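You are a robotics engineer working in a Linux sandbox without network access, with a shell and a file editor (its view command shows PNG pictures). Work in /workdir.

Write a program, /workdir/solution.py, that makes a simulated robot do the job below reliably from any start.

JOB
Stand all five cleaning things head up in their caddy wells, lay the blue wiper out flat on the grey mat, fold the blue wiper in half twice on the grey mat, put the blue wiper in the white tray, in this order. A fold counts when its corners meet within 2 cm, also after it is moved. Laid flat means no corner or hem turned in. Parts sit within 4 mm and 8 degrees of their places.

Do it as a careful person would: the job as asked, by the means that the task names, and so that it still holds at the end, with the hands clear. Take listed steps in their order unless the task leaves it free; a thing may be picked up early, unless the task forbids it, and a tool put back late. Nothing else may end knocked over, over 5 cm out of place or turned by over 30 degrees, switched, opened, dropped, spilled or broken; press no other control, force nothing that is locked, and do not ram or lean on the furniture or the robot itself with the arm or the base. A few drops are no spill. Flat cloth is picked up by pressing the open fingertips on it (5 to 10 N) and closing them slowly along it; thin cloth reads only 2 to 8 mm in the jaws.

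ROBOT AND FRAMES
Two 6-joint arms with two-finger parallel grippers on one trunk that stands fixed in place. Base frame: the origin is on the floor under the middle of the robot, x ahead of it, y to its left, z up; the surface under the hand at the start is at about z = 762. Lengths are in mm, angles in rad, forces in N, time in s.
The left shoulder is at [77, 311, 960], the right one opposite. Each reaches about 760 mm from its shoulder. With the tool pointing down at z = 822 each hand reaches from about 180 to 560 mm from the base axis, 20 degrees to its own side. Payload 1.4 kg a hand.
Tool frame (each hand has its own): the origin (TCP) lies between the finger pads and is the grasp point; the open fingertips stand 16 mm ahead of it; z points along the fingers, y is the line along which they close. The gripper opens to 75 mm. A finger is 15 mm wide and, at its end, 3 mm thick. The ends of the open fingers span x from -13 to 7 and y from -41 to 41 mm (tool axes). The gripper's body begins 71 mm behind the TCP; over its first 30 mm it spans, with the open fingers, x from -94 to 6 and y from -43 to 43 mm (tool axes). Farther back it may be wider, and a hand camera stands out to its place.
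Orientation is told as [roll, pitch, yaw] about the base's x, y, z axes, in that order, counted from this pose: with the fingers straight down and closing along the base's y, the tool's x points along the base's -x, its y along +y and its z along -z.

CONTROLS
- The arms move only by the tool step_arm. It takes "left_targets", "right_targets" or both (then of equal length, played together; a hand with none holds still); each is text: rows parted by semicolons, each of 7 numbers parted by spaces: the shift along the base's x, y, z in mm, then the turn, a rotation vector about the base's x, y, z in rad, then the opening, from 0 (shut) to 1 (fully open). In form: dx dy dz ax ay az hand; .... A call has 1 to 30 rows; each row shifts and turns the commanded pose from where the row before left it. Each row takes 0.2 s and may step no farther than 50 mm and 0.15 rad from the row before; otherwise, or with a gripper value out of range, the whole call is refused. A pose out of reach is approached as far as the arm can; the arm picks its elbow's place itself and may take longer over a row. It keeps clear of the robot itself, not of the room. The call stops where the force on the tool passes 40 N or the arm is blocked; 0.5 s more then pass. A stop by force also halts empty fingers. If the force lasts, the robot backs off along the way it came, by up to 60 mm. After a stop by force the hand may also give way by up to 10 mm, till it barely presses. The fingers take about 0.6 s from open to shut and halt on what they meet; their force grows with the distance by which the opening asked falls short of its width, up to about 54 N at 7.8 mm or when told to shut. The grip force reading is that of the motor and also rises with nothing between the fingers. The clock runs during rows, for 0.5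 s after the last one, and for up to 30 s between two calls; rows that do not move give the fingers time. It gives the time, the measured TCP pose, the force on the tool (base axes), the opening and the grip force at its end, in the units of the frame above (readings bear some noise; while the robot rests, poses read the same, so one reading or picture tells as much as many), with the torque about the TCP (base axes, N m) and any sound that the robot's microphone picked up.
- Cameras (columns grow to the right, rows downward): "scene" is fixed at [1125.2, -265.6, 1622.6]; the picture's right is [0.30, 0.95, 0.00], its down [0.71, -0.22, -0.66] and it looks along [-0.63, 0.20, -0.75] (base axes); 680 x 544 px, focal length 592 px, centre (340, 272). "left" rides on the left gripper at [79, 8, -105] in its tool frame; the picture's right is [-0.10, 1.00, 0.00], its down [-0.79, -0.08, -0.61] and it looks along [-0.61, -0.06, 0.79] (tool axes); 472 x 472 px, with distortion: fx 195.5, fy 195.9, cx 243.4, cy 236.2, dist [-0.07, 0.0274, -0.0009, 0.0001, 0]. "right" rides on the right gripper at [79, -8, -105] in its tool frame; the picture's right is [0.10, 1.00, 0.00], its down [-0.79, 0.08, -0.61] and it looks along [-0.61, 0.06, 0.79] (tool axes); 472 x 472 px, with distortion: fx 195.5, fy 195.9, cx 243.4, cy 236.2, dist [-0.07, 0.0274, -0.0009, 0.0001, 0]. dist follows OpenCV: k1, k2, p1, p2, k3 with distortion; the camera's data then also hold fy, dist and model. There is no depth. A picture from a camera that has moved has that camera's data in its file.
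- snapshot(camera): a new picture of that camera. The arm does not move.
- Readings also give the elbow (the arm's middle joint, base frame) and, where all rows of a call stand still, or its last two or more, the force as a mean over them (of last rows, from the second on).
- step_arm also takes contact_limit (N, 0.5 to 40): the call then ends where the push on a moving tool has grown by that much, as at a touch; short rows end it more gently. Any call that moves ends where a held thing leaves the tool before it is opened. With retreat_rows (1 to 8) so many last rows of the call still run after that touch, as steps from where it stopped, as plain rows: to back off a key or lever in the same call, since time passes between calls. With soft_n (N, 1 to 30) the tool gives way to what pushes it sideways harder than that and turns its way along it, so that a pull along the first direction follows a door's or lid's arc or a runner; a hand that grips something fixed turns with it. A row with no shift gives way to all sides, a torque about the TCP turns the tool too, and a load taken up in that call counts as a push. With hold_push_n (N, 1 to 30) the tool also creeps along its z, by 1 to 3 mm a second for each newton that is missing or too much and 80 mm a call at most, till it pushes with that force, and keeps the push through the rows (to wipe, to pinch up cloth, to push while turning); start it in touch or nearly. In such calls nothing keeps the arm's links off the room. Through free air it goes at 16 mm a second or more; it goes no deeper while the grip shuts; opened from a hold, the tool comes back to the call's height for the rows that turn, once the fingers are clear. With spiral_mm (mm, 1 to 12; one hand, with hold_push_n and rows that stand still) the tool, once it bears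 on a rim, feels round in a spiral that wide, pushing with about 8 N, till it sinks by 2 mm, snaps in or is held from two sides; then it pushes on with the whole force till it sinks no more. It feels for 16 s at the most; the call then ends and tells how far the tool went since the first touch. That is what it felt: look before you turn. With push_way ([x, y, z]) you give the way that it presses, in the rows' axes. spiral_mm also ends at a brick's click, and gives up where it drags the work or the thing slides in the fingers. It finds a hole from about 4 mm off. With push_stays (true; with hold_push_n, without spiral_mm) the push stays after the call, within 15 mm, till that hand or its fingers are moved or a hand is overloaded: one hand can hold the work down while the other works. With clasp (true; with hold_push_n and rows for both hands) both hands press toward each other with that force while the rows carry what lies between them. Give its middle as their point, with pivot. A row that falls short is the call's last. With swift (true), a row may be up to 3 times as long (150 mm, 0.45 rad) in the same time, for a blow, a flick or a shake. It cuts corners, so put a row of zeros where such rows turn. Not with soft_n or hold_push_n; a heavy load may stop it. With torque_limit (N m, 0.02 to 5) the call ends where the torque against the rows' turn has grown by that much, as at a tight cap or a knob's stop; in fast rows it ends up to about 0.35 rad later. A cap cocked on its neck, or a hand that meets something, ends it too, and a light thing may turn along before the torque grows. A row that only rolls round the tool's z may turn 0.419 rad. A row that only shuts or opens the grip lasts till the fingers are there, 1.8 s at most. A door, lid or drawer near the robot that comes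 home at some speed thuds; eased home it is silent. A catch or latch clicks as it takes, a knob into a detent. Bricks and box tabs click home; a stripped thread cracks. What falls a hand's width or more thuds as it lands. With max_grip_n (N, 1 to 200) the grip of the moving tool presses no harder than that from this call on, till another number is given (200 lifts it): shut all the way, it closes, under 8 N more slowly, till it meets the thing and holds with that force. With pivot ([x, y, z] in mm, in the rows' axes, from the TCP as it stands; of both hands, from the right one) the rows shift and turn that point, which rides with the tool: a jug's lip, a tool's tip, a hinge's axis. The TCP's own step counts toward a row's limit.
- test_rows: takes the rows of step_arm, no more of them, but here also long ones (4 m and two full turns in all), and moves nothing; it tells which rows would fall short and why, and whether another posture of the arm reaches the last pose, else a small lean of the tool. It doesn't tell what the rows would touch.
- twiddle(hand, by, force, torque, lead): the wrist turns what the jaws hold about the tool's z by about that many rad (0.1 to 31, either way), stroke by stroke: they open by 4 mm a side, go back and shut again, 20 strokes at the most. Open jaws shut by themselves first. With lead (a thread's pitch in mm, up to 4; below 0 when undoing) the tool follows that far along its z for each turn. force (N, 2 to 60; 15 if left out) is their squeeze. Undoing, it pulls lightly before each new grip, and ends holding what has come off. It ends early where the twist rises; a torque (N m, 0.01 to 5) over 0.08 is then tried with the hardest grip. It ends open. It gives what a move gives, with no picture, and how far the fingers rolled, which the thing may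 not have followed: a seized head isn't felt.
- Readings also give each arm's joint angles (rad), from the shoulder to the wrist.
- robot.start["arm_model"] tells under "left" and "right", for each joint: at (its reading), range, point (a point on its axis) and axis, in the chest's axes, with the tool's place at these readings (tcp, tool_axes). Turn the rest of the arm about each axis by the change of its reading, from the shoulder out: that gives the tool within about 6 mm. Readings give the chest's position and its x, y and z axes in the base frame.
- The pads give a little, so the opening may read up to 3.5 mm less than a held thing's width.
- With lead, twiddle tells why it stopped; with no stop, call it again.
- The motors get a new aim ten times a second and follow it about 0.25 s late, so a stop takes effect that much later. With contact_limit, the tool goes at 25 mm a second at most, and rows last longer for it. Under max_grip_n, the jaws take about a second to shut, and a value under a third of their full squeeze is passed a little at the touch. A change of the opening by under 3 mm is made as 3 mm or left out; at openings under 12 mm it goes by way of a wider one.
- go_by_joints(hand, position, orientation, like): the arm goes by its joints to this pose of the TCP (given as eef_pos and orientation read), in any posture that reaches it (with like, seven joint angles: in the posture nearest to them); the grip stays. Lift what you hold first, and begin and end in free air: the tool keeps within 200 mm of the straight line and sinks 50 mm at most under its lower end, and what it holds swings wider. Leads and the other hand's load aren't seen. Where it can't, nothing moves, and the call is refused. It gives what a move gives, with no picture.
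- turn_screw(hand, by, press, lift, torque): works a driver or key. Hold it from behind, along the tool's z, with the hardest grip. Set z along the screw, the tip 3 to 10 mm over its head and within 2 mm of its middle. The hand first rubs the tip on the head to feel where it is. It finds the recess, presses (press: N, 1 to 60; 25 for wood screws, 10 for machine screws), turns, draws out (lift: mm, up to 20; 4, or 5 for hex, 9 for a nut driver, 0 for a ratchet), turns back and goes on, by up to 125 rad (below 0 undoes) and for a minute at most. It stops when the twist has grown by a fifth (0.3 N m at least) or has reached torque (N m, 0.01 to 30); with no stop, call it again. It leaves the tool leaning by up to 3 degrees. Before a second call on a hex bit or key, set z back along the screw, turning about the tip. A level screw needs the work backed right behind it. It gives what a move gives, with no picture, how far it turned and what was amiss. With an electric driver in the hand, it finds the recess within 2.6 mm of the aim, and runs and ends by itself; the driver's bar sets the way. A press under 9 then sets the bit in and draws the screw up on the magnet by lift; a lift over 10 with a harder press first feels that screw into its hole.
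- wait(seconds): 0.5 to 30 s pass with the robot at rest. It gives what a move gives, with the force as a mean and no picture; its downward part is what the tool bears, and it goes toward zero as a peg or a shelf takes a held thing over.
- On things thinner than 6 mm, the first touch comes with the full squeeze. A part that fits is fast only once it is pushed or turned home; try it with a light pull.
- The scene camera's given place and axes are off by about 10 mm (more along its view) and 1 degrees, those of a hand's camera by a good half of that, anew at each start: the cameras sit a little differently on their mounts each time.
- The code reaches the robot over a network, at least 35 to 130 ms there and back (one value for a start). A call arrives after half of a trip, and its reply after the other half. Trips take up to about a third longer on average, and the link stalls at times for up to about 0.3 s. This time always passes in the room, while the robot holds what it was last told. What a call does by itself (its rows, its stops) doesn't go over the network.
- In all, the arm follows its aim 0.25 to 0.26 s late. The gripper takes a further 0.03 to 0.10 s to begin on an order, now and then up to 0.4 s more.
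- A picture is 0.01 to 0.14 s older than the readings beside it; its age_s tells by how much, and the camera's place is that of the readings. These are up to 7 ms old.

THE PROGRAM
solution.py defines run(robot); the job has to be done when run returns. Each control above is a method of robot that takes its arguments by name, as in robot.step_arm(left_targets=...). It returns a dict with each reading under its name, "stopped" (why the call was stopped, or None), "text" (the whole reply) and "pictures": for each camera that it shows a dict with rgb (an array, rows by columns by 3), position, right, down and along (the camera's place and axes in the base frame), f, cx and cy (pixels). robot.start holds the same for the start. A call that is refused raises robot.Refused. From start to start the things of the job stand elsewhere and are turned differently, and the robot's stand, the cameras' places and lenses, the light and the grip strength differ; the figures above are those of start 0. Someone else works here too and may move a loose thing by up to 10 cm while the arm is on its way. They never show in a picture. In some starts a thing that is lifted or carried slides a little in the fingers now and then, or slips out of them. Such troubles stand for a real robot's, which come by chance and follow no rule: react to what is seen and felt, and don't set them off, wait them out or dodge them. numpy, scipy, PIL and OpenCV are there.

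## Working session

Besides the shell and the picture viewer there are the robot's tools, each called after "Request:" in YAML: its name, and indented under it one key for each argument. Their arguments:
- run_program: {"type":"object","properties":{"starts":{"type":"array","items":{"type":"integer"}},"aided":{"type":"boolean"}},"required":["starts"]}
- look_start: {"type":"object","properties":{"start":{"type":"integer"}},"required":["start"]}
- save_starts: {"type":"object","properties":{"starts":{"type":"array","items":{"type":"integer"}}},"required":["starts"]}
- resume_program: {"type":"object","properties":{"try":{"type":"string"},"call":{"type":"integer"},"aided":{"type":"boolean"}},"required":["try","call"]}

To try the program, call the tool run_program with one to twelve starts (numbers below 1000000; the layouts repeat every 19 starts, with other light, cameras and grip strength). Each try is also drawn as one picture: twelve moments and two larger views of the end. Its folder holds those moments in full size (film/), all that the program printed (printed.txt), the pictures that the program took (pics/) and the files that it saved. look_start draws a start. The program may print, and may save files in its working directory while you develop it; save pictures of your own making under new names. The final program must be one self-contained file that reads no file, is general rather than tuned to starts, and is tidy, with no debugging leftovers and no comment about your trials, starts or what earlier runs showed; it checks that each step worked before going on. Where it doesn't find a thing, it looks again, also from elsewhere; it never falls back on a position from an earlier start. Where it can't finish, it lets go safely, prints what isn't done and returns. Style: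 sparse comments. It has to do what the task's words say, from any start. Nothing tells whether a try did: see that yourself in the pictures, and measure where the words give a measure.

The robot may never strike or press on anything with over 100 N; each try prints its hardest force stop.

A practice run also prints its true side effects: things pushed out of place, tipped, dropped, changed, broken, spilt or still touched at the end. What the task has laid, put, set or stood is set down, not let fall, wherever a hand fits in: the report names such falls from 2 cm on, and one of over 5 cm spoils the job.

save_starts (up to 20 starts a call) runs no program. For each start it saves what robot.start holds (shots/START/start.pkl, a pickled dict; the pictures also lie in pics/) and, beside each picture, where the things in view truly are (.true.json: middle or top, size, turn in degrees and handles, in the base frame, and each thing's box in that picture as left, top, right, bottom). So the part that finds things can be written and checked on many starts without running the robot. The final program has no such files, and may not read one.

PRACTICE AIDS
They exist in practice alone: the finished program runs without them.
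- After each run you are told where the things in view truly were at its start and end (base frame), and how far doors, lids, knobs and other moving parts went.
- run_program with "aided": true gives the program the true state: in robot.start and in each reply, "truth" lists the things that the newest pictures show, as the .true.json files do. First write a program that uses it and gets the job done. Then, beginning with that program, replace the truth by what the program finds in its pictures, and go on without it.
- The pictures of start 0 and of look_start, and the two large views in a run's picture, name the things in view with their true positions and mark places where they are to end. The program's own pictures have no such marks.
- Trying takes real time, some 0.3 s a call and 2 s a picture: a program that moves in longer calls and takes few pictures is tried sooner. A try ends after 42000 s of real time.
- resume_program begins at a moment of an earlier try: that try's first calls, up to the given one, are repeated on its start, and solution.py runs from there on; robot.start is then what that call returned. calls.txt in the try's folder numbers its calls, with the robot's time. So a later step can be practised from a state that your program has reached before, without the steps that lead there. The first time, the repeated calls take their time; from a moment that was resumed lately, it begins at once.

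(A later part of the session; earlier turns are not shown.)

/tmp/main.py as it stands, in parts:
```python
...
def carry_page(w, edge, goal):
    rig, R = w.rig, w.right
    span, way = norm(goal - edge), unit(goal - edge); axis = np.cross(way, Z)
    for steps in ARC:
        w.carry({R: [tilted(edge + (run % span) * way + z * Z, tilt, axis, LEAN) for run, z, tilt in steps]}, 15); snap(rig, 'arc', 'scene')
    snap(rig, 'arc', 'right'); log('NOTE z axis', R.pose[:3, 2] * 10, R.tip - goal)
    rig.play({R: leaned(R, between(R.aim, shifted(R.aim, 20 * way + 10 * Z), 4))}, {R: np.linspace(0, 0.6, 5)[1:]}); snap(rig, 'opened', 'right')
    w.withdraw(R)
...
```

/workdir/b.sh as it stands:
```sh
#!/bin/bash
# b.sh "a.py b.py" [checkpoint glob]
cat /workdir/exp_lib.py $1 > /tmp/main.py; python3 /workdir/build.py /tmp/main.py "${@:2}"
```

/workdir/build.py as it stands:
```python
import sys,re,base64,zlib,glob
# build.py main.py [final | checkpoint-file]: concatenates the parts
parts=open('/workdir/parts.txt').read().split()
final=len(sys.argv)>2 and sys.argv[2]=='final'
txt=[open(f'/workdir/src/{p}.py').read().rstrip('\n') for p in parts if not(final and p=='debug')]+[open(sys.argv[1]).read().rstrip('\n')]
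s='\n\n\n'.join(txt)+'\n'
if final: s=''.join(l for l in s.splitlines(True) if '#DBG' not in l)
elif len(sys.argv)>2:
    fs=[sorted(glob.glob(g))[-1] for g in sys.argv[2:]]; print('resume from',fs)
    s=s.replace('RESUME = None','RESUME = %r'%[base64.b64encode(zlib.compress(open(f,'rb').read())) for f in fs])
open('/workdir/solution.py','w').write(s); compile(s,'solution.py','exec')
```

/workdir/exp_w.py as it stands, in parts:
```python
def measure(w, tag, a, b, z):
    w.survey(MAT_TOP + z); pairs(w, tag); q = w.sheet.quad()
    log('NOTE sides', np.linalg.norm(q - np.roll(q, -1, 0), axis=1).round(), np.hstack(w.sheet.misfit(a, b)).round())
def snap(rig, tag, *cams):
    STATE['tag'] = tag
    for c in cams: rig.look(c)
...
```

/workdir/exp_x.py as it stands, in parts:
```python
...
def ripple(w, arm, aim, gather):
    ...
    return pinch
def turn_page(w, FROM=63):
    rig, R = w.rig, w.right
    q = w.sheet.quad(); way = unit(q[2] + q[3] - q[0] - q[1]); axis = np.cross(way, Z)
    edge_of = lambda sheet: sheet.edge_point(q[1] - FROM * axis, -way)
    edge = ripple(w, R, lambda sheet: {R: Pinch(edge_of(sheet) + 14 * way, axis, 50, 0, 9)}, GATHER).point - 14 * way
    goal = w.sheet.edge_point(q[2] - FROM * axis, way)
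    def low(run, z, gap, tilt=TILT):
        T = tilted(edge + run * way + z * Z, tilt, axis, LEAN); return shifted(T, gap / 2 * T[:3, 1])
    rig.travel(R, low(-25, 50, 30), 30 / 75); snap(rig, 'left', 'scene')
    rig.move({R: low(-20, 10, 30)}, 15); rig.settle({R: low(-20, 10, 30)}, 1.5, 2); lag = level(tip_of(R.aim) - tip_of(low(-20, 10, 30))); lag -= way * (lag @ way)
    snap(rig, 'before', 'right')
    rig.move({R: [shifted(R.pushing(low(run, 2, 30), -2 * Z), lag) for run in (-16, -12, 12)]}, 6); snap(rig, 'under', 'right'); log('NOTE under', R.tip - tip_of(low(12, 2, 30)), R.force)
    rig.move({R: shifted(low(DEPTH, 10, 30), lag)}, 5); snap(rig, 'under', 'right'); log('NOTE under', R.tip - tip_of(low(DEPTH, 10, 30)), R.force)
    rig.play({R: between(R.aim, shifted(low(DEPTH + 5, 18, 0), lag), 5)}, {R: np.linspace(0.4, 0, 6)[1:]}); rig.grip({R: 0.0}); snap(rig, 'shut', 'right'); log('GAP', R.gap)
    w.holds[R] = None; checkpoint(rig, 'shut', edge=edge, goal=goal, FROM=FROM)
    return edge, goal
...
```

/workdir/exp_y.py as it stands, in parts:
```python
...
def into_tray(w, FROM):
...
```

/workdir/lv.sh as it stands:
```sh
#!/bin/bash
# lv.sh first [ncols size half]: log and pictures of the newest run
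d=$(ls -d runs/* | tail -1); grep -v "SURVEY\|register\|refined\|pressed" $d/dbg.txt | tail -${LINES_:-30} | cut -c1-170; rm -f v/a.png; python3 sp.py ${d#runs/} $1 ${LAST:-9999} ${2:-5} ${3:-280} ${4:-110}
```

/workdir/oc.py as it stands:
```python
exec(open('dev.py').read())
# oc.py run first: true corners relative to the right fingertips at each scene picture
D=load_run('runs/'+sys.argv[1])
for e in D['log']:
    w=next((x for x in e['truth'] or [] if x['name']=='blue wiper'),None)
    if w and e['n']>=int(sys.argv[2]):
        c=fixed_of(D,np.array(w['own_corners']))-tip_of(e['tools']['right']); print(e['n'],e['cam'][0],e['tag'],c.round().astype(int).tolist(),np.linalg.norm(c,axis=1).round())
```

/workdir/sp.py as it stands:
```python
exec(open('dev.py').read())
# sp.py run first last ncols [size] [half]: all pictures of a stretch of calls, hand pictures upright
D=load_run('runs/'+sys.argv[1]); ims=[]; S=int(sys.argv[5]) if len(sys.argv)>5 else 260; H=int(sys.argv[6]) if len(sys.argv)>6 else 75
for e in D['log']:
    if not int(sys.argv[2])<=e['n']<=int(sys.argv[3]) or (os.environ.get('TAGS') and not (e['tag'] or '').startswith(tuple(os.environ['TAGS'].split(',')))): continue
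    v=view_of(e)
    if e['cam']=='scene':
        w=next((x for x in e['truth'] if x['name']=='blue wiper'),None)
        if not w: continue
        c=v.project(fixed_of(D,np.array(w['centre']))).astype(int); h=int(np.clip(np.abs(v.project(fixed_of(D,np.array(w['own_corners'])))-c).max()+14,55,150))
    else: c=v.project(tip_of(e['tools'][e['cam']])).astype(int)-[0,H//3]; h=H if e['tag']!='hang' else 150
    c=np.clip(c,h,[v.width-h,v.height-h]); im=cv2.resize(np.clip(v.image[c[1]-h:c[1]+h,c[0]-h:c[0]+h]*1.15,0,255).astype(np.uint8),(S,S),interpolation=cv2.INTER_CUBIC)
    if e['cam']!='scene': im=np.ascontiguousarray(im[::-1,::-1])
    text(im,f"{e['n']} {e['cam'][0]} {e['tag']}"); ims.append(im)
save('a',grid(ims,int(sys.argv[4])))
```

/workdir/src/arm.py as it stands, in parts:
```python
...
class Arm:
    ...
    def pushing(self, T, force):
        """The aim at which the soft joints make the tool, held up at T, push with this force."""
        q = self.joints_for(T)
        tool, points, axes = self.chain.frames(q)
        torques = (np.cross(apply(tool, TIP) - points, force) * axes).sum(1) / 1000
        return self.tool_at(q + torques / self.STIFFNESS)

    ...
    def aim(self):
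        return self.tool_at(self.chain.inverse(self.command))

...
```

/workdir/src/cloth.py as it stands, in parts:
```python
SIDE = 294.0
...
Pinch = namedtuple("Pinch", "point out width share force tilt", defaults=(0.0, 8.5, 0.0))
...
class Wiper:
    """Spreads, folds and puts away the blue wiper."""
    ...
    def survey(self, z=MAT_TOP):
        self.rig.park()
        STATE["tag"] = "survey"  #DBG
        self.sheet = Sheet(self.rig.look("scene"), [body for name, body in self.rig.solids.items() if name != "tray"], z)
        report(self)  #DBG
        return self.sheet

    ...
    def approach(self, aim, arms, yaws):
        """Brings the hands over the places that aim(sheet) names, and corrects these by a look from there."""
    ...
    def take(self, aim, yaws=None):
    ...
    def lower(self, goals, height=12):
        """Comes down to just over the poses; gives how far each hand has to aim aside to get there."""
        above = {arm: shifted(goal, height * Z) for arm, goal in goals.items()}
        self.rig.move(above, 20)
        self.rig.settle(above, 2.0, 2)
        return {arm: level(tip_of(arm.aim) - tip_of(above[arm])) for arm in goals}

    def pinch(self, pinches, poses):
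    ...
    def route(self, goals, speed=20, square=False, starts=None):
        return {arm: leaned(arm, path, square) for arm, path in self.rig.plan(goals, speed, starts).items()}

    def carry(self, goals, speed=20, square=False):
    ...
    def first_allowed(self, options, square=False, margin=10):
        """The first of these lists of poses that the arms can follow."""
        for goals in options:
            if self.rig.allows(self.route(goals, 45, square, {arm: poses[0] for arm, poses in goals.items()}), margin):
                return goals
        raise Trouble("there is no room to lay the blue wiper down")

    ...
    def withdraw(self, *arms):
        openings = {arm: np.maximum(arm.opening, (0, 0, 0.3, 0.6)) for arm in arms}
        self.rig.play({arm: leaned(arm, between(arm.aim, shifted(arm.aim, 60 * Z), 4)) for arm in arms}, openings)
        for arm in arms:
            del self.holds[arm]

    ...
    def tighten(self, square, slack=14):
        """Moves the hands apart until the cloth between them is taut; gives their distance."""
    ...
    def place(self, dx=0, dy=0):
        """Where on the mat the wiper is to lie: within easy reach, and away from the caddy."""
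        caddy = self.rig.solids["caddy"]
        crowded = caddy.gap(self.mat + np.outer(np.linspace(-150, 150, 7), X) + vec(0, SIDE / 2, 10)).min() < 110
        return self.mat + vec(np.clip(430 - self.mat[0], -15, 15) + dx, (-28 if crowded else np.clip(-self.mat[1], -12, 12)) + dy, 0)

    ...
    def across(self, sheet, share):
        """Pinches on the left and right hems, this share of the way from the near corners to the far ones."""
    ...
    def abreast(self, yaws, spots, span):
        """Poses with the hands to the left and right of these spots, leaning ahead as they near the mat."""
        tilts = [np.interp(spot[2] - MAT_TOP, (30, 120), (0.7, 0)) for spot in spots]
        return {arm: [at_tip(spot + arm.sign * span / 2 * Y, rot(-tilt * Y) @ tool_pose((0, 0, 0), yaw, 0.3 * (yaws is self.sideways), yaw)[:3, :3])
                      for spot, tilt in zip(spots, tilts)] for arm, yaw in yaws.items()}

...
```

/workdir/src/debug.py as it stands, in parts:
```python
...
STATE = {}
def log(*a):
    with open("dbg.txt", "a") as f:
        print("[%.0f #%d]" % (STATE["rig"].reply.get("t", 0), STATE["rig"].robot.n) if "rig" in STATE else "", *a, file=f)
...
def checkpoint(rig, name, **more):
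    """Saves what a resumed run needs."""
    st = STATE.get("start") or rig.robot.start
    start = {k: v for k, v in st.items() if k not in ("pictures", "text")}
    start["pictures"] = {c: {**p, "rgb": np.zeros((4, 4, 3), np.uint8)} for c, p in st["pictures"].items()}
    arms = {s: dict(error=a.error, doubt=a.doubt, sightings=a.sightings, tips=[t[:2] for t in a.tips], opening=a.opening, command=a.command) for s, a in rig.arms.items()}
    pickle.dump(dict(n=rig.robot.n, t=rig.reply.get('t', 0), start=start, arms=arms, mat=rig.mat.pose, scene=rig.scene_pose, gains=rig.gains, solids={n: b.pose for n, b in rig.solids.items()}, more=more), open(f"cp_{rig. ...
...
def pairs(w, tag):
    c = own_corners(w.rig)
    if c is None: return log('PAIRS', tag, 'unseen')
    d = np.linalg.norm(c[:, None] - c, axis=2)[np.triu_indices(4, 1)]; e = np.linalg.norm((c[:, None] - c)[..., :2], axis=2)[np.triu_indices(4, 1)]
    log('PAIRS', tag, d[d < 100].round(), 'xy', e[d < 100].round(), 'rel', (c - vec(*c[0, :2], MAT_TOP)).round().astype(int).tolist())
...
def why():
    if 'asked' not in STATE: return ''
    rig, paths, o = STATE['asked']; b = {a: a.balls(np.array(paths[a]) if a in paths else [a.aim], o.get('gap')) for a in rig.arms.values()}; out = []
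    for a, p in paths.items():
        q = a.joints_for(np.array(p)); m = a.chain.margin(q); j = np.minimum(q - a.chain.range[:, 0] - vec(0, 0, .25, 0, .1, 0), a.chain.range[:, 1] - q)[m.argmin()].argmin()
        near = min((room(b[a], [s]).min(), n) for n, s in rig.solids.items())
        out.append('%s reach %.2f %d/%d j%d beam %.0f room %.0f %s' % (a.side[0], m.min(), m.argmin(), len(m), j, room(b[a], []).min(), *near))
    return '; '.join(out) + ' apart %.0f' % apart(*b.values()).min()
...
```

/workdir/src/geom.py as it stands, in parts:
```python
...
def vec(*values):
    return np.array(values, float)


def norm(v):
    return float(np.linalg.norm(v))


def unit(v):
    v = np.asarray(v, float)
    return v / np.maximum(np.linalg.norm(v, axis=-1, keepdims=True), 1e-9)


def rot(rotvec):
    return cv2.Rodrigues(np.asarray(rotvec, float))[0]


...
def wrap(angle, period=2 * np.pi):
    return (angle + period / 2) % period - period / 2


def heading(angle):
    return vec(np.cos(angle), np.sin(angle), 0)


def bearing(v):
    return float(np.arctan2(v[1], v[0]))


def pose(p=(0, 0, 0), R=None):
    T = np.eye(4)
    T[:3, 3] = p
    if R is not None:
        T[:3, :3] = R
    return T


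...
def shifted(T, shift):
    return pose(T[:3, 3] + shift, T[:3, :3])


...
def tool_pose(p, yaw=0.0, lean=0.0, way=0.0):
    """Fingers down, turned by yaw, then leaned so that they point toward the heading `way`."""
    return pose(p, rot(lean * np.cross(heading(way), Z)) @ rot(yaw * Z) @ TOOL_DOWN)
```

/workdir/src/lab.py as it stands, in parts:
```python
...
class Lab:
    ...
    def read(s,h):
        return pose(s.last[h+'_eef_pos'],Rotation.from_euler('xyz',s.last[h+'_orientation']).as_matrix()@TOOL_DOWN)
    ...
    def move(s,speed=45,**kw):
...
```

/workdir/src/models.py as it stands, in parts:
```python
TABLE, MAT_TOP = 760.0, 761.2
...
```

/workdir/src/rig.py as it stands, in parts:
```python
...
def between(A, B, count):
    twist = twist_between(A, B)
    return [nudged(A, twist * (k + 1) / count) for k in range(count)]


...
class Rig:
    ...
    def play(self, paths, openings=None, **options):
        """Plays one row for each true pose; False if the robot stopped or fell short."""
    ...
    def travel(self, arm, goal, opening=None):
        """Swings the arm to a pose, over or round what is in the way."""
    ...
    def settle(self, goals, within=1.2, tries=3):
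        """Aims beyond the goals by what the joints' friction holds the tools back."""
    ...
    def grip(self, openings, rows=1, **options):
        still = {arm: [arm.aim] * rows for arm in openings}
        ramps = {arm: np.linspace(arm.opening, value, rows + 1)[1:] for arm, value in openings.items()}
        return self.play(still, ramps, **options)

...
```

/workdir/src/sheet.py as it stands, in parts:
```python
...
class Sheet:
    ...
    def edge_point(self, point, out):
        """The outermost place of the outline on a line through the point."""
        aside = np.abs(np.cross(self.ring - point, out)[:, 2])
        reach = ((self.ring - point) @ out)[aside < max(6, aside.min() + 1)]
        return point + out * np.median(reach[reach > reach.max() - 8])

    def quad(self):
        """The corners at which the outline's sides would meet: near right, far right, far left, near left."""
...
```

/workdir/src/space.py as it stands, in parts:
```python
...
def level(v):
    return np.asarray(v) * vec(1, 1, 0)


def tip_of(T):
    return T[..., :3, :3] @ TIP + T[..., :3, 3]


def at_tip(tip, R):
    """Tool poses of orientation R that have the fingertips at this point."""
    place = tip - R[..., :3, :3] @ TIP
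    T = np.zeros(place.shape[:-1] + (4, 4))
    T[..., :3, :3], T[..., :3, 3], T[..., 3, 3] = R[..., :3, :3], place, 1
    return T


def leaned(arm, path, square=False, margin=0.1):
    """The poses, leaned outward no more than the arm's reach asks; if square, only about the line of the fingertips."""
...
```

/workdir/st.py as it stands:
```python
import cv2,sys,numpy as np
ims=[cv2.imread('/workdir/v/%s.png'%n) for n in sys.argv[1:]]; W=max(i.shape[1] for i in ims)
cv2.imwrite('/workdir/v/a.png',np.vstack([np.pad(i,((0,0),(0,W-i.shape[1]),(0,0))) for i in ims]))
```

View /workdir/v/a.png

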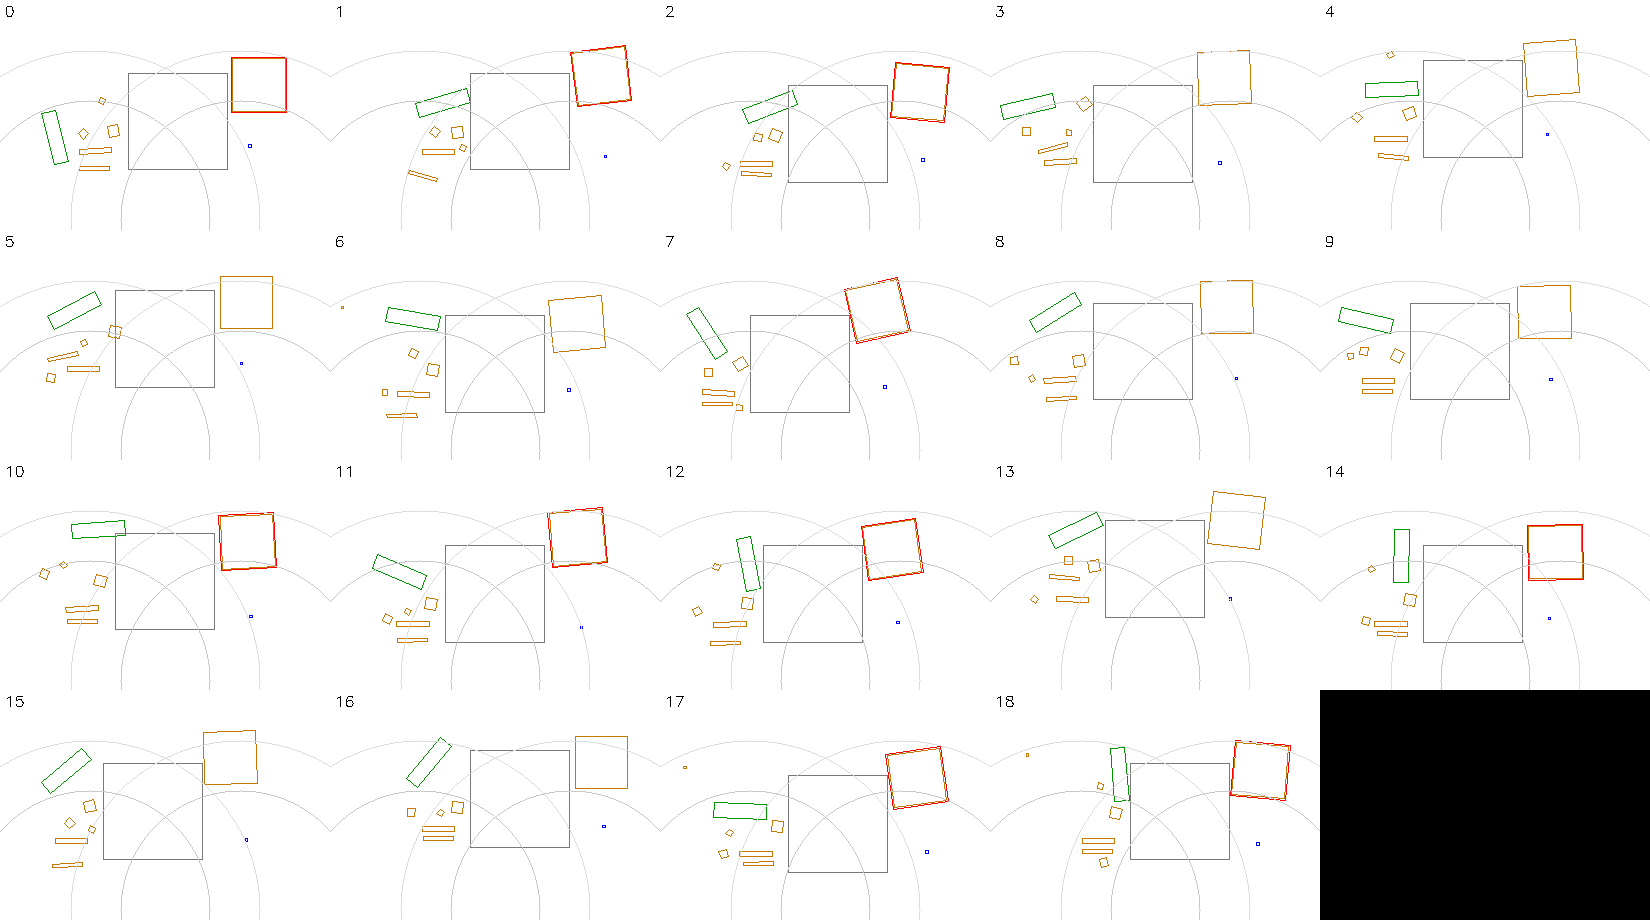

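```bash
cd /workdir; python3 - <<'EOF'
s=open('exp_x.py').read()
s=s.replace("def turn_page(w, FROM=63):","def turn_page(w, FROM=63, nose=False):").replace("    edge = ripple(","    edge = edge_of(w.sheet) if nose else ripple(")
open('exp_x.py','w').write(s)
EOF
cat > v.py <<'EOF'
def main(rig):
    w = Wiper(rig); more = STATE['more']
    try:
        if 'edge' in more: w.holds = {w.right: None}
        else:
            w.survey(MAT_TOP + 4); pairs(w, 'quarter'); turn_page(w, 63, True)
        into_tray(w, 63)
    except Trouble as t: log('TROUBLE', t, why()); return
    measure(w, 'tray', SIDE / 2, SIDE / 2, 7)
DEPTH = 34
EOF
./b.sh "exp_w.py exp_x.py exp_y.py v.py" runs/082_start7/cp_0195_quarter.pkl
```

```text
resume from ['runs/082_start7/cp_0195_quarter.pkl']
```

Request:
resume_program:
  try: "082_start7"
  call: 195
  aided: true

```text
start 7: the program ran to its end; ended at 341 s after 30 calls; force stops 0; side effects: none; picture: runs/086_start7/film.png
truly, at the start (base frame, mm): cleaning caddy middle [527.0, 471.0, 778.0], turned -147.0 degrees; alcohol dispenser middle [405.0, 338.0, 806.0], turned -57.0 degrees; swab tube middle [371.0, 465.0, 803.0], turned -90.0 degrees; flux pen middle [244.0, 432.0, 777.0], turned 0.0 degrees; board brush middle [288.0, 425.0, 776.0], turned -3.0 degrees; cleaning gel bottle middle [229.0, 342.0, 804.0], turned -93.0 degrees; blue wiper middle [313.0, -239.0, 779.0], its own corners [[264.0, -199.0, 761.0], [279.0, -318.0, 770.0], [318.0, -296.0, 789.0], [380.0, -165.0, 761.0]], 27% lying open; grey mat top [405.0, 100.0, 762.0], turned -90.0 degrees; wiper tray top [618.0, -209.0, 764.0], turned -77.0 degrees; white tray middle [618.0, -209.0, 772.0], turned -77.0 degrees
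truly, at the end (base frame, mm): cleaning caddy middle [527.0, 471.0, 778.0], turned -147.0 degrees; alcohol dispenser middle [405.0, 338.0, 806.0], turned -57.0 degrees; swab tube middle [371.0, 465.0, 803.0], turned -90.0 degrees; flux pen middle [244.0, 432.0, 777.0], turned 0.0 degrees; board brush middle [288.0, 425.0, 776.0], turned -3.0 degrees; cleaning gel bottle middle [229.0, 342.0, 804.0], turned -93.0 degrees; blue wiper middle [629.0, -165.0, 777.0], its own corners [[715.0, -243.0, 768.0], [540.0, -69.0, 763.0], [573.0, -25.0, 769.0], [719.0, -266.0, 765.0]], 33% lying open; grey mat top [405.0, 100.0, 762.0], turned -90.0 degrees; wiper tray top [618.0, -209.0, 764.0], turned -77.0 degrees
```

```bash
cd /workdir; TAGS=turned,tent,before,under,shut,arc,opened,survey ./lv.sh 197 6 240 90; python3 oc.py 086_start7 163 | tail -9
```

```text
[303 #196] PAIRS quarter [ 1. 10. 10.  9. 10.  9.] xy [1. 3. 6. 2. 7. 9.] rel [[0, 0, 4], [0, 1, 5], [0, 3, 14], [1, -6, 12]]
[312 #203] NOTE under [  6.7 -13.5   2.7] [-1.1 -5.9  5.1]
[315 #205] NOTE under [-1.6 -1.6  1.6] [-0.1 -0.7  1.5]
[317 #208] GAP 1.4
[341 #225] PAIRS tray [24. 55.] xy [23. 55.] rel [[0, 0, 7], [-177, 172, 2], [-144, 216, 8], [4, -23, 4]]
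[341 #225] NOTE sides [147. 221. 109. 290.] [143.  17.  23.  11.   2.  20.]
205 r under [[53, 126, -20], [53, 127, -19], [53, 129, -10], [54, 120, -12]] [138. 139. 140. 132.]
208 r shut [[51, 129, -18], [51, 130, -17], [51, 132, -8], [53, 121, -11]] [140. 140. 141. 132.]
210 s arc [[53, 3, -152], [53, 34, -163], [59, 47, -163], [51, 15, -123]] [161. 174. 179. 134.]
213 s arc [[22, -19, -134], [-144, 142, -136], [-119, 184, -133], [17, -31, -125]] [137. 244. 256. 130.]
215 s arc [[67, 12, -87], [-100, 170, -89], [-80, 213, -79], [69, 0, -87]] [111. 217. 240. 111.]
217 s arc [[97, 31, -48], [-71, 193, -50], [-50, 235, -42], [98, 18, -48]] [113. 211. 244. 111.]
219 s arc [[123, 34, -16], [-54, 206, -22], [-20, 250, -16], [127, 11, -20]] [129. 214. 251. 129.]
221 r opened [[118, 32, -20], [-59, 204, -25], [-26, 249, -19], [123, 9, -23]] [124. 214. 251. 125.]
225 s survey [[442, 208, -226], [265, 380, -231], [297, 425, -225], [446, 185, -229]] [538. 518. 565. 534.]
```

View /workdir/v/a.png

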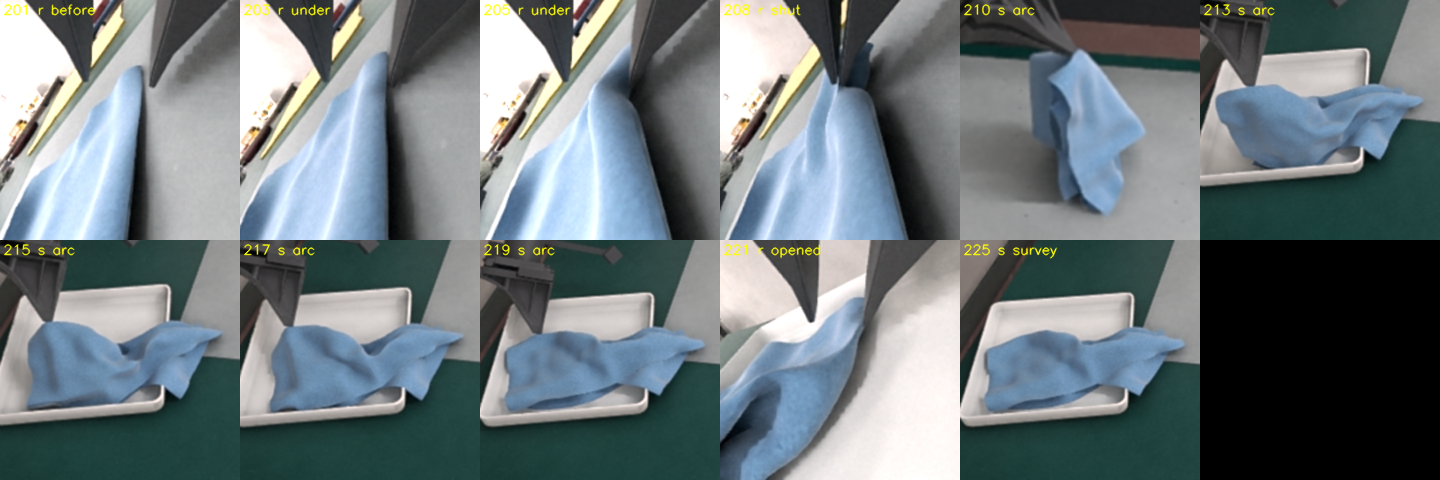

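```bash
cd /workdir; ls runs/057_start*/cp_*half.pkl runs/057_start{3,4,5,7,8,12,16}/cp_*spread.pkl | tr '\n' ' '
cat > exp_x.py <<'EOF'
def tilted(tip, tilt, way, roll, lean):
    """Jaws across a level hem, pointing `way` by tilt; the broad sides of the fingers lie to the right (-1) or left (1)."""
    yaw = bearing(way) + roll * np.pi / 2
    return at_tip(tip, rot(tilt * np.cross(way, Z)) @ tool_pose((0, 0, 0), yaw, lean, yaw)[:3, :3])
def fold_first(w):
    rig, yaws = w.rig, w.sideways
    w.take(lambda sheet: w.across(sheet, 0.5), yaws)
    middle = level(w.left.tip + w.right.tip) / 2 + (MAT_TOP + SIDE / 2 + 10) * Z
    w.carry(w.abreast(yaws, [middle], norm(w.left.tip - w.right.tip)))
    span, drop = w.tighten(False) + 5, SIDE / 2 - 21; snap(rig, 'hang', 'scene')
    def lay(drag, end):
        steps = ((drop + drag, drop + 7, 0), (drop + drag - 80, drop - 21, 0), (drag - 35, 40, 0.4), (drag - 70, 20, 0.4), (0, 9, 0.4))
        return {arm: [at_tip(end + vec(-back, arm.sign * span / 2, z), rot(tilt * Y) @ tool_pose((0, 0, 0), yaw, 0.3, yaw)[:3, :3]) for back, z, tilt in steps] for arm, yaw in yaws.items()}
    end = vec(max(355, w.mat[0] - 120) + drop, min(w.place()[1], w.mat[1] - np.clip(w.mat[1] / 2, -12, 30)), MAT_TOP)
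    paths = w.first_allowed((lay(drag, end + vec(dx, dy, 0)) for drag, dx, dy in itertools.product((110, 95, 80), (0, -15, 15), (0, -15, 15, -30, 30))), False, 4)
    w.carry(paths, 18); snap(rig, 'down', 'scene'); log('NOTE z axes', [10 * arm.pose[:3, 2] for arm in paths])
    rig.play(w.route({arm: [arm.aim, shifted(path[-1], vec(10, 45 * arm.sign, 7))] for arm, path in paths.items()}, 8), {arm: 0.2 for arm in paths})
    w.withdraw(*yaws)
def ripple(w, arm, aim, gather, yaw):
    rig = w.rig
    pinches, poses = w.approach(aim, [arm], {arm: yaw}); pinch, (above, at, _) = pinches[arm], poses[arm]
    lag = w.lower({arm: at})[arm]; push = shifted(arm.pushing(at, -pinch.force * Z), lag)
    rig.move({arm: [shifted(at, lag), push]}, 8); snap(rig, 'pressed', arm.side)
    gaps = np.linspace(pinch.width, pinch.width - gather, 4)[1:]
    rig.play({arm: [shifted(push, 0.2 * Z * (k % 2 - 1)) for k in range(3)]}, {arm: gaps / 75}); snap(rig, 'tent', arm.side)
    rig.move({arm: [shifted(at, lag + 12 * Z), shifted(at, 50 * Z)]}, 12); snap(rig, 'left', arm.side)
    return pinch
def clamp(w, point, way, roll, lean, z=0):
    rig, R = w.rig, w.right
    edge = ripple(w, R, lambda sheet: {R: Pinch(sheet.edge_point(point, -way) + INSIDE * way + z * Z, np.cross(way, Z), 50, 0, 9)}, GATHER, None).point - INSIDE * way - z * Z
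    def low(run, z, gap):
        T = tilted(edge + run * way + z * Z, TILT, way, roll, lean); return shifted(T, -roll * gap / 2 * T[:3, 1])
    rig.travel(R, low(-25, 50, 30), 30 / 75); snap(rig, 'left', 'scene')
    rig.move({R: low(-20, 10, 30)}, 15); rig.settle({R: low(-20, 10, 30)}, 1.5, 2); lag = level(tip_of(R.aim) - tip_of(low(-20, 10, 30))); lag -= way * (lag @ way)
    snap(rig, 'before', 'right')
    rig.move({R: [shifted(R.pushing(low(run, 2, 30), -2 * Z), lag) for run in (-16, -12, 16)]}, 6); snap(rig, 'under', 'right'); log('NOTE under', R.tip - tip_of(low(16, 2, 30)), R.force)
    rig.move({R: shifted(low(DEPTH, 10, 30), lag)}, 5); snap(rig, 'under', 'right'); log('NOTE under', R.tip - tip_of(low(DEPTH, 10, 30)), R.force)
    rig.play({R: between(R.aim, shifted(low(DEPTH + 5, 18, 0), lag), 5)}, {R: np.linspace(0.4, 0, 6)[1:]}); rig.grip({R: 0.0}); snap(rig, 'shut', 'right'); log('GAP', R.gap)
    w.holds[R] = None
    return edge
def fold_second(w):
    rig, R = w.rig, w.right
    q = w.sheet.quad(); way = unit(q[2] + q[3] - q[0] - q[1]); axis = np.cross(way, Z)
    goal = w.sheet.edge_point(q[3] + 63 * axis, way)
    edge = clamp(w, q[0] + 63 * axis, way, -1, LEAN)
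    span, way = norm(goal - edge), unit(goal - edge)
    for steps in ARC:
        w.carry({R: [tilted(edge + (run % span) * way + z * Z, tilt, way, -1, LEAN) for run, z, tilt in steps]}, 15); snap(rig, 'arc', 'scene')
    log('NOTE z axis', R.pose[:3, 2] * 10, R.tip - goal)
    rig.play({R: leaned(R, between(R.aim, shifted(R.aim, 20 * way + 10 * Z), 4))}, {R: np.linspace(0, 0.6, 5)[1:]}); snap(rig, 'opened', 'right')
    w.withdraw(R)
def into_tray(w, FROM=42, lean=0.25):
    rig, R = w.rig, w.right
    if not w.holds:
        q = w.sheet.quad(); way = unit(q[1] + q[2] - q[0] - q[3])
        clamp(w, q[3] + FROM * np.cross(way, Z), way, 1, lean, 3); checkpoint(rig, 'shut', stage=3)
    tray = rig.solids['tray'].pose; floor = vec(*tray[:2, 3], TABLE + 4); way = -unit(level(R.aim[:3, 1]))
    rise = [tilted(R.tip + run * way + z * Z, TILT, way, 1, lean) for run, z in ((10, 50), (70, 170))]
    def lay(turn, nearer):
        way = heading(wrap(4 * bearing(tray[:3, 0])) / 4 + turn); end = floor + (SIDE / 4 - FROM) * np.cross(Z, way) - (SIDE / 4 - 20 + nearer) * way
        return {R: [R.aim, *rise] + [tilted(end + back * way + z * Z, tilt, way, 1, lean) for back, z, tilt in ((115, 190, 1), (115, 130, 1), (60, 90, 1), (20, 45, 0.85), (0, 16, 0.7))]}
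    path = w.first_allowed((lay(turn, nearer) for nearer in (0, 12, 24) for turn in (0, -0.2, 0.2)), False, 2)[R]
    for a, b in ((1, 3), (3, 5), (5, 6), (6, 7), (7, 8)):
        w.carry({R: path[a:b]}, 15); snap(rig, 'arc', 'scene')
    rig.play({R: between(R.aim, shifted(R.aim, -12 * R.aim[:3, 1]), 3)}, {R: np.linspace(0, 0.32, 4)[1:]}); snap(rig, 'opened', 'right')
    rig.play(w.route({R: shifted(R.aim, -45 * R.aim[:3, 2])}, 10)); w.withdraw(R)
def main(rig):
    w = Wiper(rig); stage = STATE['more'].get('stage', 0)
    try:
        if stage == 3: w.holds = {w.right: None}
        else: w.survey(MAT_TOP + 2 * stage)
        if stage < 1: fold_first(w); measure(w, 'half', SIDE / 2, SIDE, 2); checkpoint(rig, 'half', stage=1)
        if stage < 2: fold_second(w); measure(w, 'quarter', SIDE / 2, SIDE / 2, 4); checkpoint(rig, 'quarter', stage=2)
        into_tray(w); measure(w, 'tray', SIDE / 2, SIDE / 2, 7)
    except Trouble as t: log('TROUBLE', t, why())
GATHER, TILT, LEAN, DEPTH, INSIDE = 14, 1.0, 0.5, 26, 14
ARC = [[(50, 55, 0.8), (95, 90, 0.5), (150, 100, 0.2)], [(-85, 80, 0), (-40, 45, 0)]]
EOF
./b.sh "exp_w.py exp_x.py" $(ls runs/057_start7/cp_*spread.pkl | tail -1)
```

```text
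runs/057_start12/cp_0054_spread.pkl runs/057_start12/cp_0100_spread.pkl runs/057_start12/cp_0128_spread.pkl runs/057_start12/cp_0179_half.pkl runs/057_start14/cp_0179_half.pkl runs/057_start16/cp_0054_spread.pkl runs/057_start16/cp_0098_spread.pkl runs/057_start16/cp_0128_spread.pkl runs/057_start16/cp_0166_spread.pkl runs/057_start16/cp_0198_half.pkl runs/057_start17/cp_0263_half.pkl runs/057_start3/cp_0054_spread.pkl runs/057_start3/cp_0100_spread.pkl runs/057_start3/cp_0130_spread.pkl runs/057_start3/cp_0163_half.pkl runs/057_start4/cp_0054_spread.pkl runs/057_start4/cp_0098_spread.pkl runs/057_start4/cp_0129_spread.pkl runs/057_start4/cp_0179_half.pkl runs/057_start5/cp_0054_spread.pkl runs/057_start5/cp_0100_spread.pkl runs/057_start5/cp_0132_spread.pkl runs/057_start5/cp_0188_spread.pkl runs/057_start5/cp_0221_half.pkl runs/057_start7/cp_0054_spread.pkl runs/057_start7/cp_0098_spread.pkl runs/057_start7/cp_0126_spread.pkl runs/057_start7/cp_0159_half.pkl runs/057_start8/cp_0054_spread.pkl runs/057_start8/cp_0100_spread.pkl runs/057_start8/cp_0139_spread.pkl runs/057_start8/cp_0171_half.pkl resume from ['runs/057_start7/cp_0126_spread.pkl']
```

Request:
resume_program:
  try: "057_start7"
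  call: 126
  aided: true

```text
start 7: the program ran to its end; ended at 350 s after 95 calls; force stops 0; side effects: none; picture: runs/087_start7/film.png
truly, at the start (base frame, mm): cleaning caddy middle [527.0, 471.0, 778.0], turned -147.0 degrees; alcohol dispenser middle [405.0, 338.0, 806.0], turned -57.0 degrees; swab tube middle [371.0, 465.0, 803.0], turned -90.0 degrees; flux pen middle [244.0, 432.0, 777.0], turned 0.0 degrees; board brush middle [288.0, 425.0, 776.0], turned -3.0 degrees; cleaning gel bottle middle [229.0, 342.0, 804.0], turned -93.0 degrees; blue wiper middle [313.0, -239.0, 779.0], its own corners [[264.0, -199.0, 761.0], [279.0, -318.0, 770.0], [318.0, -296.0, 789.0], [380.0, -165.0, 761.0]], 27% lying open; grey mat top [405.0, 100.0, 762.0], turned -90.0 degrees; wiper tray top [618.0, -209.0, 764.0], turned -77.0 degrees; white tray middle [618.0, -209.0, 772.0], turned -77.0 degrees
truly, at the end (base frame, mm): cleaning caddy middle [527.0, 471.0, 778.0], turned -147.0 degrees; alcohol dispenser middle [405.0, 338.0, 806.0], turned -57.0 degrees; swab tube middle [371.0, 465.0, 803.0], turned -90.0 degrees; flux pen middle [244.0, 432.0, 777.0], turned 0.0 degrees; board brush middle [288.0, 425.0, 776.0], turned -3.0 degrees; cleaning gel bottle middle [229.0, 342.0, 804.0], turned -93.0 degrees; blue wiper middle [615.0, -122.0, 778.0], its own corners [[537.0, -134.0, 788.0], [583.0, 42.0, 764.0], [614.0, -67.0, 762.0], [568.0, -193.0, 797.0]], 34% lying open; grey mat top [405.0, 100.0, 762.0], turned -90.0 degrees; wiper tray top [618.0, -210.0, 764.0], turned -77.0 degrees
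```

```bash
cd /workdir; TAGS=down,tent,left,before,under,shut,arc,opened,survey ./lv.sh 128 9 180 90; python3 oc.py 087_start7 163 | tail -9
```

```text
[227 #139] lifted right GAP 1.8
[227 #140] lifted left GAP 1.8
[231 #143] span 275 [ 0.2 -3.   1.2] [ 0.4  3.2 -0.2]
[238 #146] NOTE z axes [array([-2.5,  3.7, -8.9]), array([-3.2, -3.2, -8.9])]
[251 #151] PAIRS half [6. 1.] xy [6. 1.] rel [[0, 0, 2], [5, 3, 2], [-2, -290, 2], [-1, -290, 3]]
[251 #151] NOTE sides [140. 292. 142. 292.] [7. 6. 6. 1. 3. 5.]
[275 #168] NOTE under [  8.3 -14.    3.5] [-2.8 -7.2  6.5]
[276 #170] NOTE under [ 0.8 -2.6 -2.9] [ 0.6  0.5 -1.3]
[279 #173] GAP 1.8
[286 #177] NOTE z axis [ 5.5  1.  -8.3] [ -0.7 -41.4  45.5]
[295 #182] PAIRS quarter [ 4. 10.  8.] xy [4. 6. 3.] rel [[0, 0, 2], [4, 2, 2], [-46, -151, 2], [6, 0, 10]]
[295 #182] NOTE sides [181. 139. 137. 213.] [66. 21.  7.  1.  5.  1.]
[319 #199] NOTE under [-13.3   5.1   1.3] [-6.6 -4.4  6.5]
[321 #201] NOTE under [-1.  -0.1  2.3] [ 0.5 -0.7  0.5]
[324 #204] GAP 1.4
[350 #221] PAIRS tray [67.] xy [67.] rel [[0, 0, 27], [44, 177, 3], [76, 68, 1], [32, -59, 36]]
[350 #221] NOTE sides [173. 270.  72. 273.] [126.  60.  60.  20.   7.   3.]
201 r under [[-12, 34, -17], [-10, 36, -21], [-79, -99, -23], [-6, 41, -13]] [ 40.  43. 129.  43.]
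204 r shut [[-11, 36, -24], [-10, 39, -24], [-78, -97, -24], [-2, 39, -3]] [ 45.  47. 127.  39.]
206 s arc [[-82, 28, -193], [-82, 25, -195], [-63, 7, -187], [4, 34, 8]] [211. 213. 197.  35.]
209 s arc [[-139, 54, -110], [-107, 232, -134], [-67, 127, -137], [5, 23, 10]] [185. 289. 198.  25.]
211 s arc [[-86, 67, -63], [-54, 245, -86], [-14, 140, -88], [3, 34, 5]] [126. 265. 166.  34.]
213 s arc [[-50, 76, -23], [-15, 253, -46], [23, 146, -47], [3, 36, 1]] [ 94. 258. 156.  36.]
215 s arc [[-37, 81, 0], [7, 258, -24], [40, 148, -26], [4, 35, 1]] [ 89. 259. 155.  35.]
217 r opened [[-43, 81, -4], [1, 258, -28], [34, 149, -29], [-4, 32, 7]] [ 92. 259. 155.  33.]
221 s survey [[261, 314, -207], [305, 491, -231], [337, 382, -233], [293, 256, -198]] [458. 622. 560. 436.]
```

View /workdir/v/a.png

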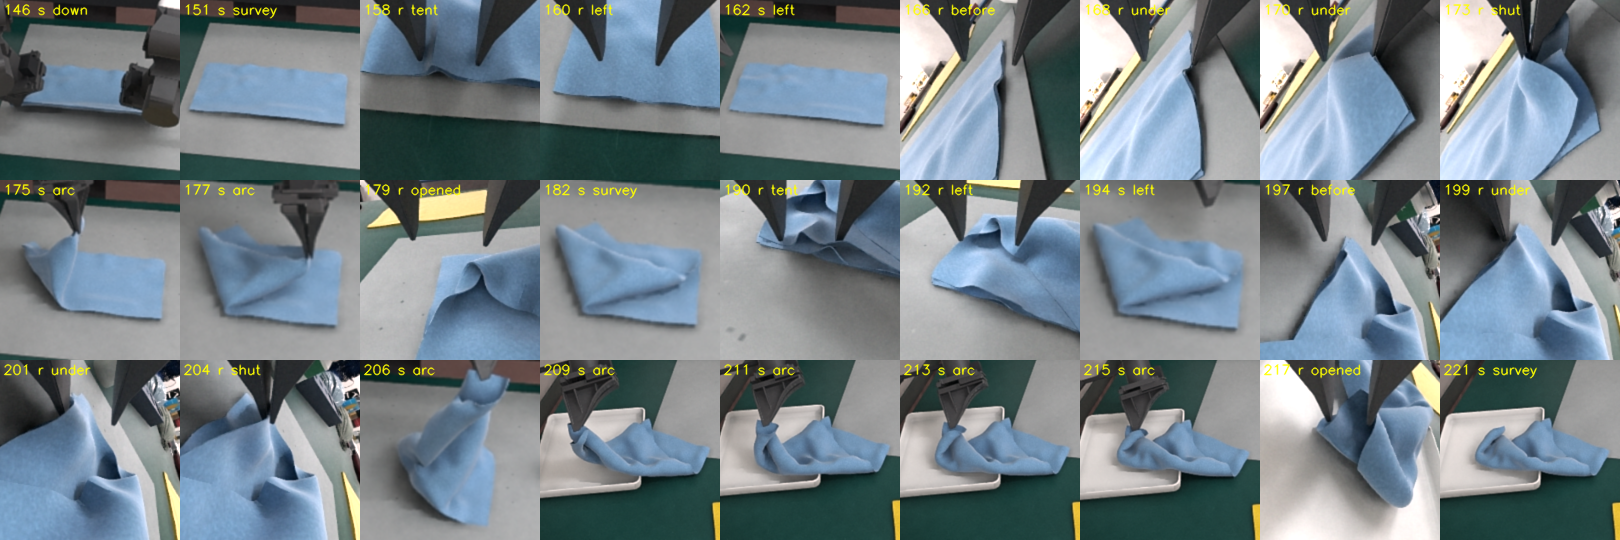

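```bash
cd /workdir; TAGS=pressed,tent,under,shut python3 sp.py 087_start7 152 175 5 300 60; cp v/a.png v/b.png; TAGS=pressed,tent,under,shut python3 sp.py 082_start7 160 182 5 300 60; python3 st.py b a
```

```text
(no output)
```

View /workdir/v/a.png

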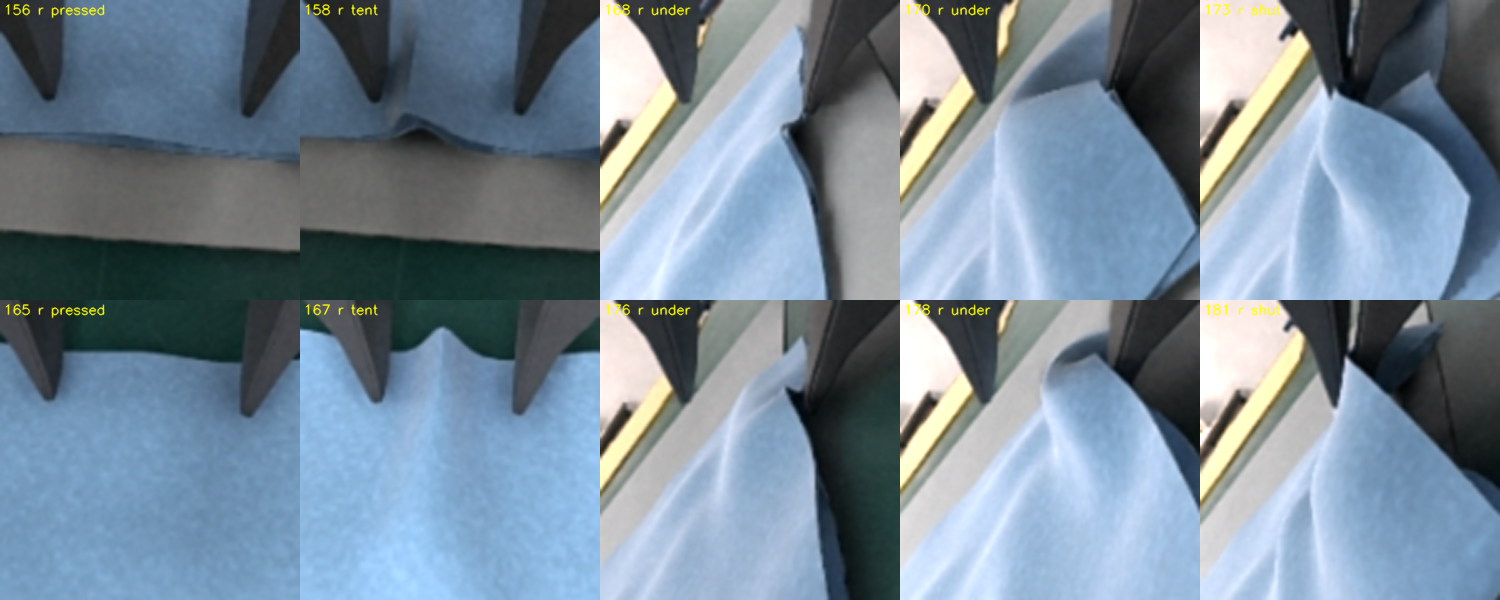

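```bash
cd /workdir; python3 - <<'EOF'
s=open('exp_x.py').read()
a=s.index("def clamp("); b=s.index("def fold_second")
s=s[:a]+'''def clamp(w, point, way, roll, lean, z=0):
    rig, R = w.rig, w.right
    edge = ripple(w, R, lambda sheet: {R: Pinch(sheet.edge_point(point, -way) + INSIDE * way + z * Z, np.cross(way, Z), WIDE, 0, 9)}, GATHER, None).point - INSIDE * way - z * Z
    def low(run, z, gap=GAP, tilt=TILT):
        T = tilted(edge + run * way + z * Z, tilt, way, roll, lean); return shifted(T, -roll * gap / 2 * T[:3, 1])
    rig.travel(R, low(-25, 50), GAP / 75); snap(rig, 'left', 'scene')
    rig.move({R: low(-20, 12)}, 15); rig.settle({R: low(-20, 12)}, 1.5, 2); lag = level(tip_of(R.aim) - tip_of(low(-20, 12)))
    snap(rig, 'before', 'right')
    for runs in ((-16, -10, 4), (DEPTH - 4,), (DEPTH,)):
        rig.move({R: [shifted(R.pushing(low(run, 3), -PUSH * Z), lag) for run in runs]}, 6); snap(rig, 'under', 'right'); miss = R.tip - tip_of(low(runs[-1], 3)); log('NOTE under', miss, R.force)
        lag -= level(miss)
    rig.play({R: between(low(DEPTH + 3, 3), low(DEPTH + 8, 22, 0, 1.05), 7)}, {R: np.linspace(GAP / 75, 0, 8)[1:]}); rig.grip({R: 0.0}); snap(rig, 'shut', 'right'); log('GAP', R.gap)
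    w.holds[R] = None
    return edge
'''+s[b:]
s=s.replace("GATHER, TILT, LEAN, DEPTH, INSIDE = 14, 1.0, 0.5, 26, 14","GATHER, WIDE, TILT, GAP, LEAN, DEPTH, INSIDE, PUSH = 28, 70, 1.2, 56, 0.5, 20, 12, 1.5")
s=s.replace("z * Z, TILT, way, 1, lean) for run","z * Z, 1.05, way, 1, lean) for run")
s=s.replace("        into_tray(w); measure","        if w.holds or w.sheet.area < 0.29 * SIDE ** 2: into_tray(w); measure")
open('exp_x.py','w').write(s)
EOF
./b.sh "exp_w.py exp_x.py" runs/087_start7/cp_0151_half.pkl
```

```text
resume from ['runs/087_start7/cp_0151_half.pkl']
```

Request:
resume_program:
  try: "087_start7"
  call: 151
  aided: true

```text
start 7: the program ran to its end; ended at 325 s after 57 calls; force stops 0; side effects: none; picture: runs/088_start7/film.png
truly, at the start (base frame, mm): cleaning caddy middle [527.0, 471.0, 778.0], turned -147.0 degrees; alcohol dispenser middle [405.0, 338.0, 806.0], turned -57.0 degrees; swab tube middle [371.0, 465.0, 803.0], turned -90.0 degrees; flux pen middle [244.0, 432.0, 777.0], turned 0.0 degrees; board brush middle [288.0, 425.0, 776.0], turned -3.0 degrees; cleaning gel bottle middle [229.0, 342.0, 804.0], turned -93.0 degrees; blue wiper middle [313.0, -239.0, 779.0], its own corners [[264.0, -199.0, 761.0], [279.0, -318.0, 770.0], [318.0, -296.0, 789.0], [380.0, -165.0, 761.0]], 27% lying open; grey mat top [405.0, 100.0, 762.0], turned -90.0 degrees; wiper tray top [618.0, -209.0, 764.0], turned -77.0 degrees; white tray middle [618.0, -209.0, 772.0], turned -77.0 degrees
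truly, at the end (base frame, mm): cleaning caddy middle [527.0, 471.0, 778.0], turned -147.0 degrees; alcohol dispenser middle [405.0, 338.0, 806.0], turned -57.0 degrees; swab tube middle [371.0, 465.0, 803.0], turned -90.0 degrees; flux pen middle [244.0, 432.0, 777.0], turned 0.0 degrees; board brush middle [288.0, 425.0, 776.0], turned -3.0 degrees; cleaning gel bottle middle [229.0, 342.0, 804.0], turned -93.0 degrees; blue wiper middle [427.0, 152.0, 766.0], its own corners [[363.0, 214.0, 763.0], [365.0, 215.0, 763.0], [360.0, 217.0, 764.0], [369.0, 228.0, 763.0]], 26% lying open; grey mat top [405.0, 100.0, 762.0], turned -90.0 degrees; wiper tray top [618.0, -210.0, 764.0], turned -77.0 degrees
```

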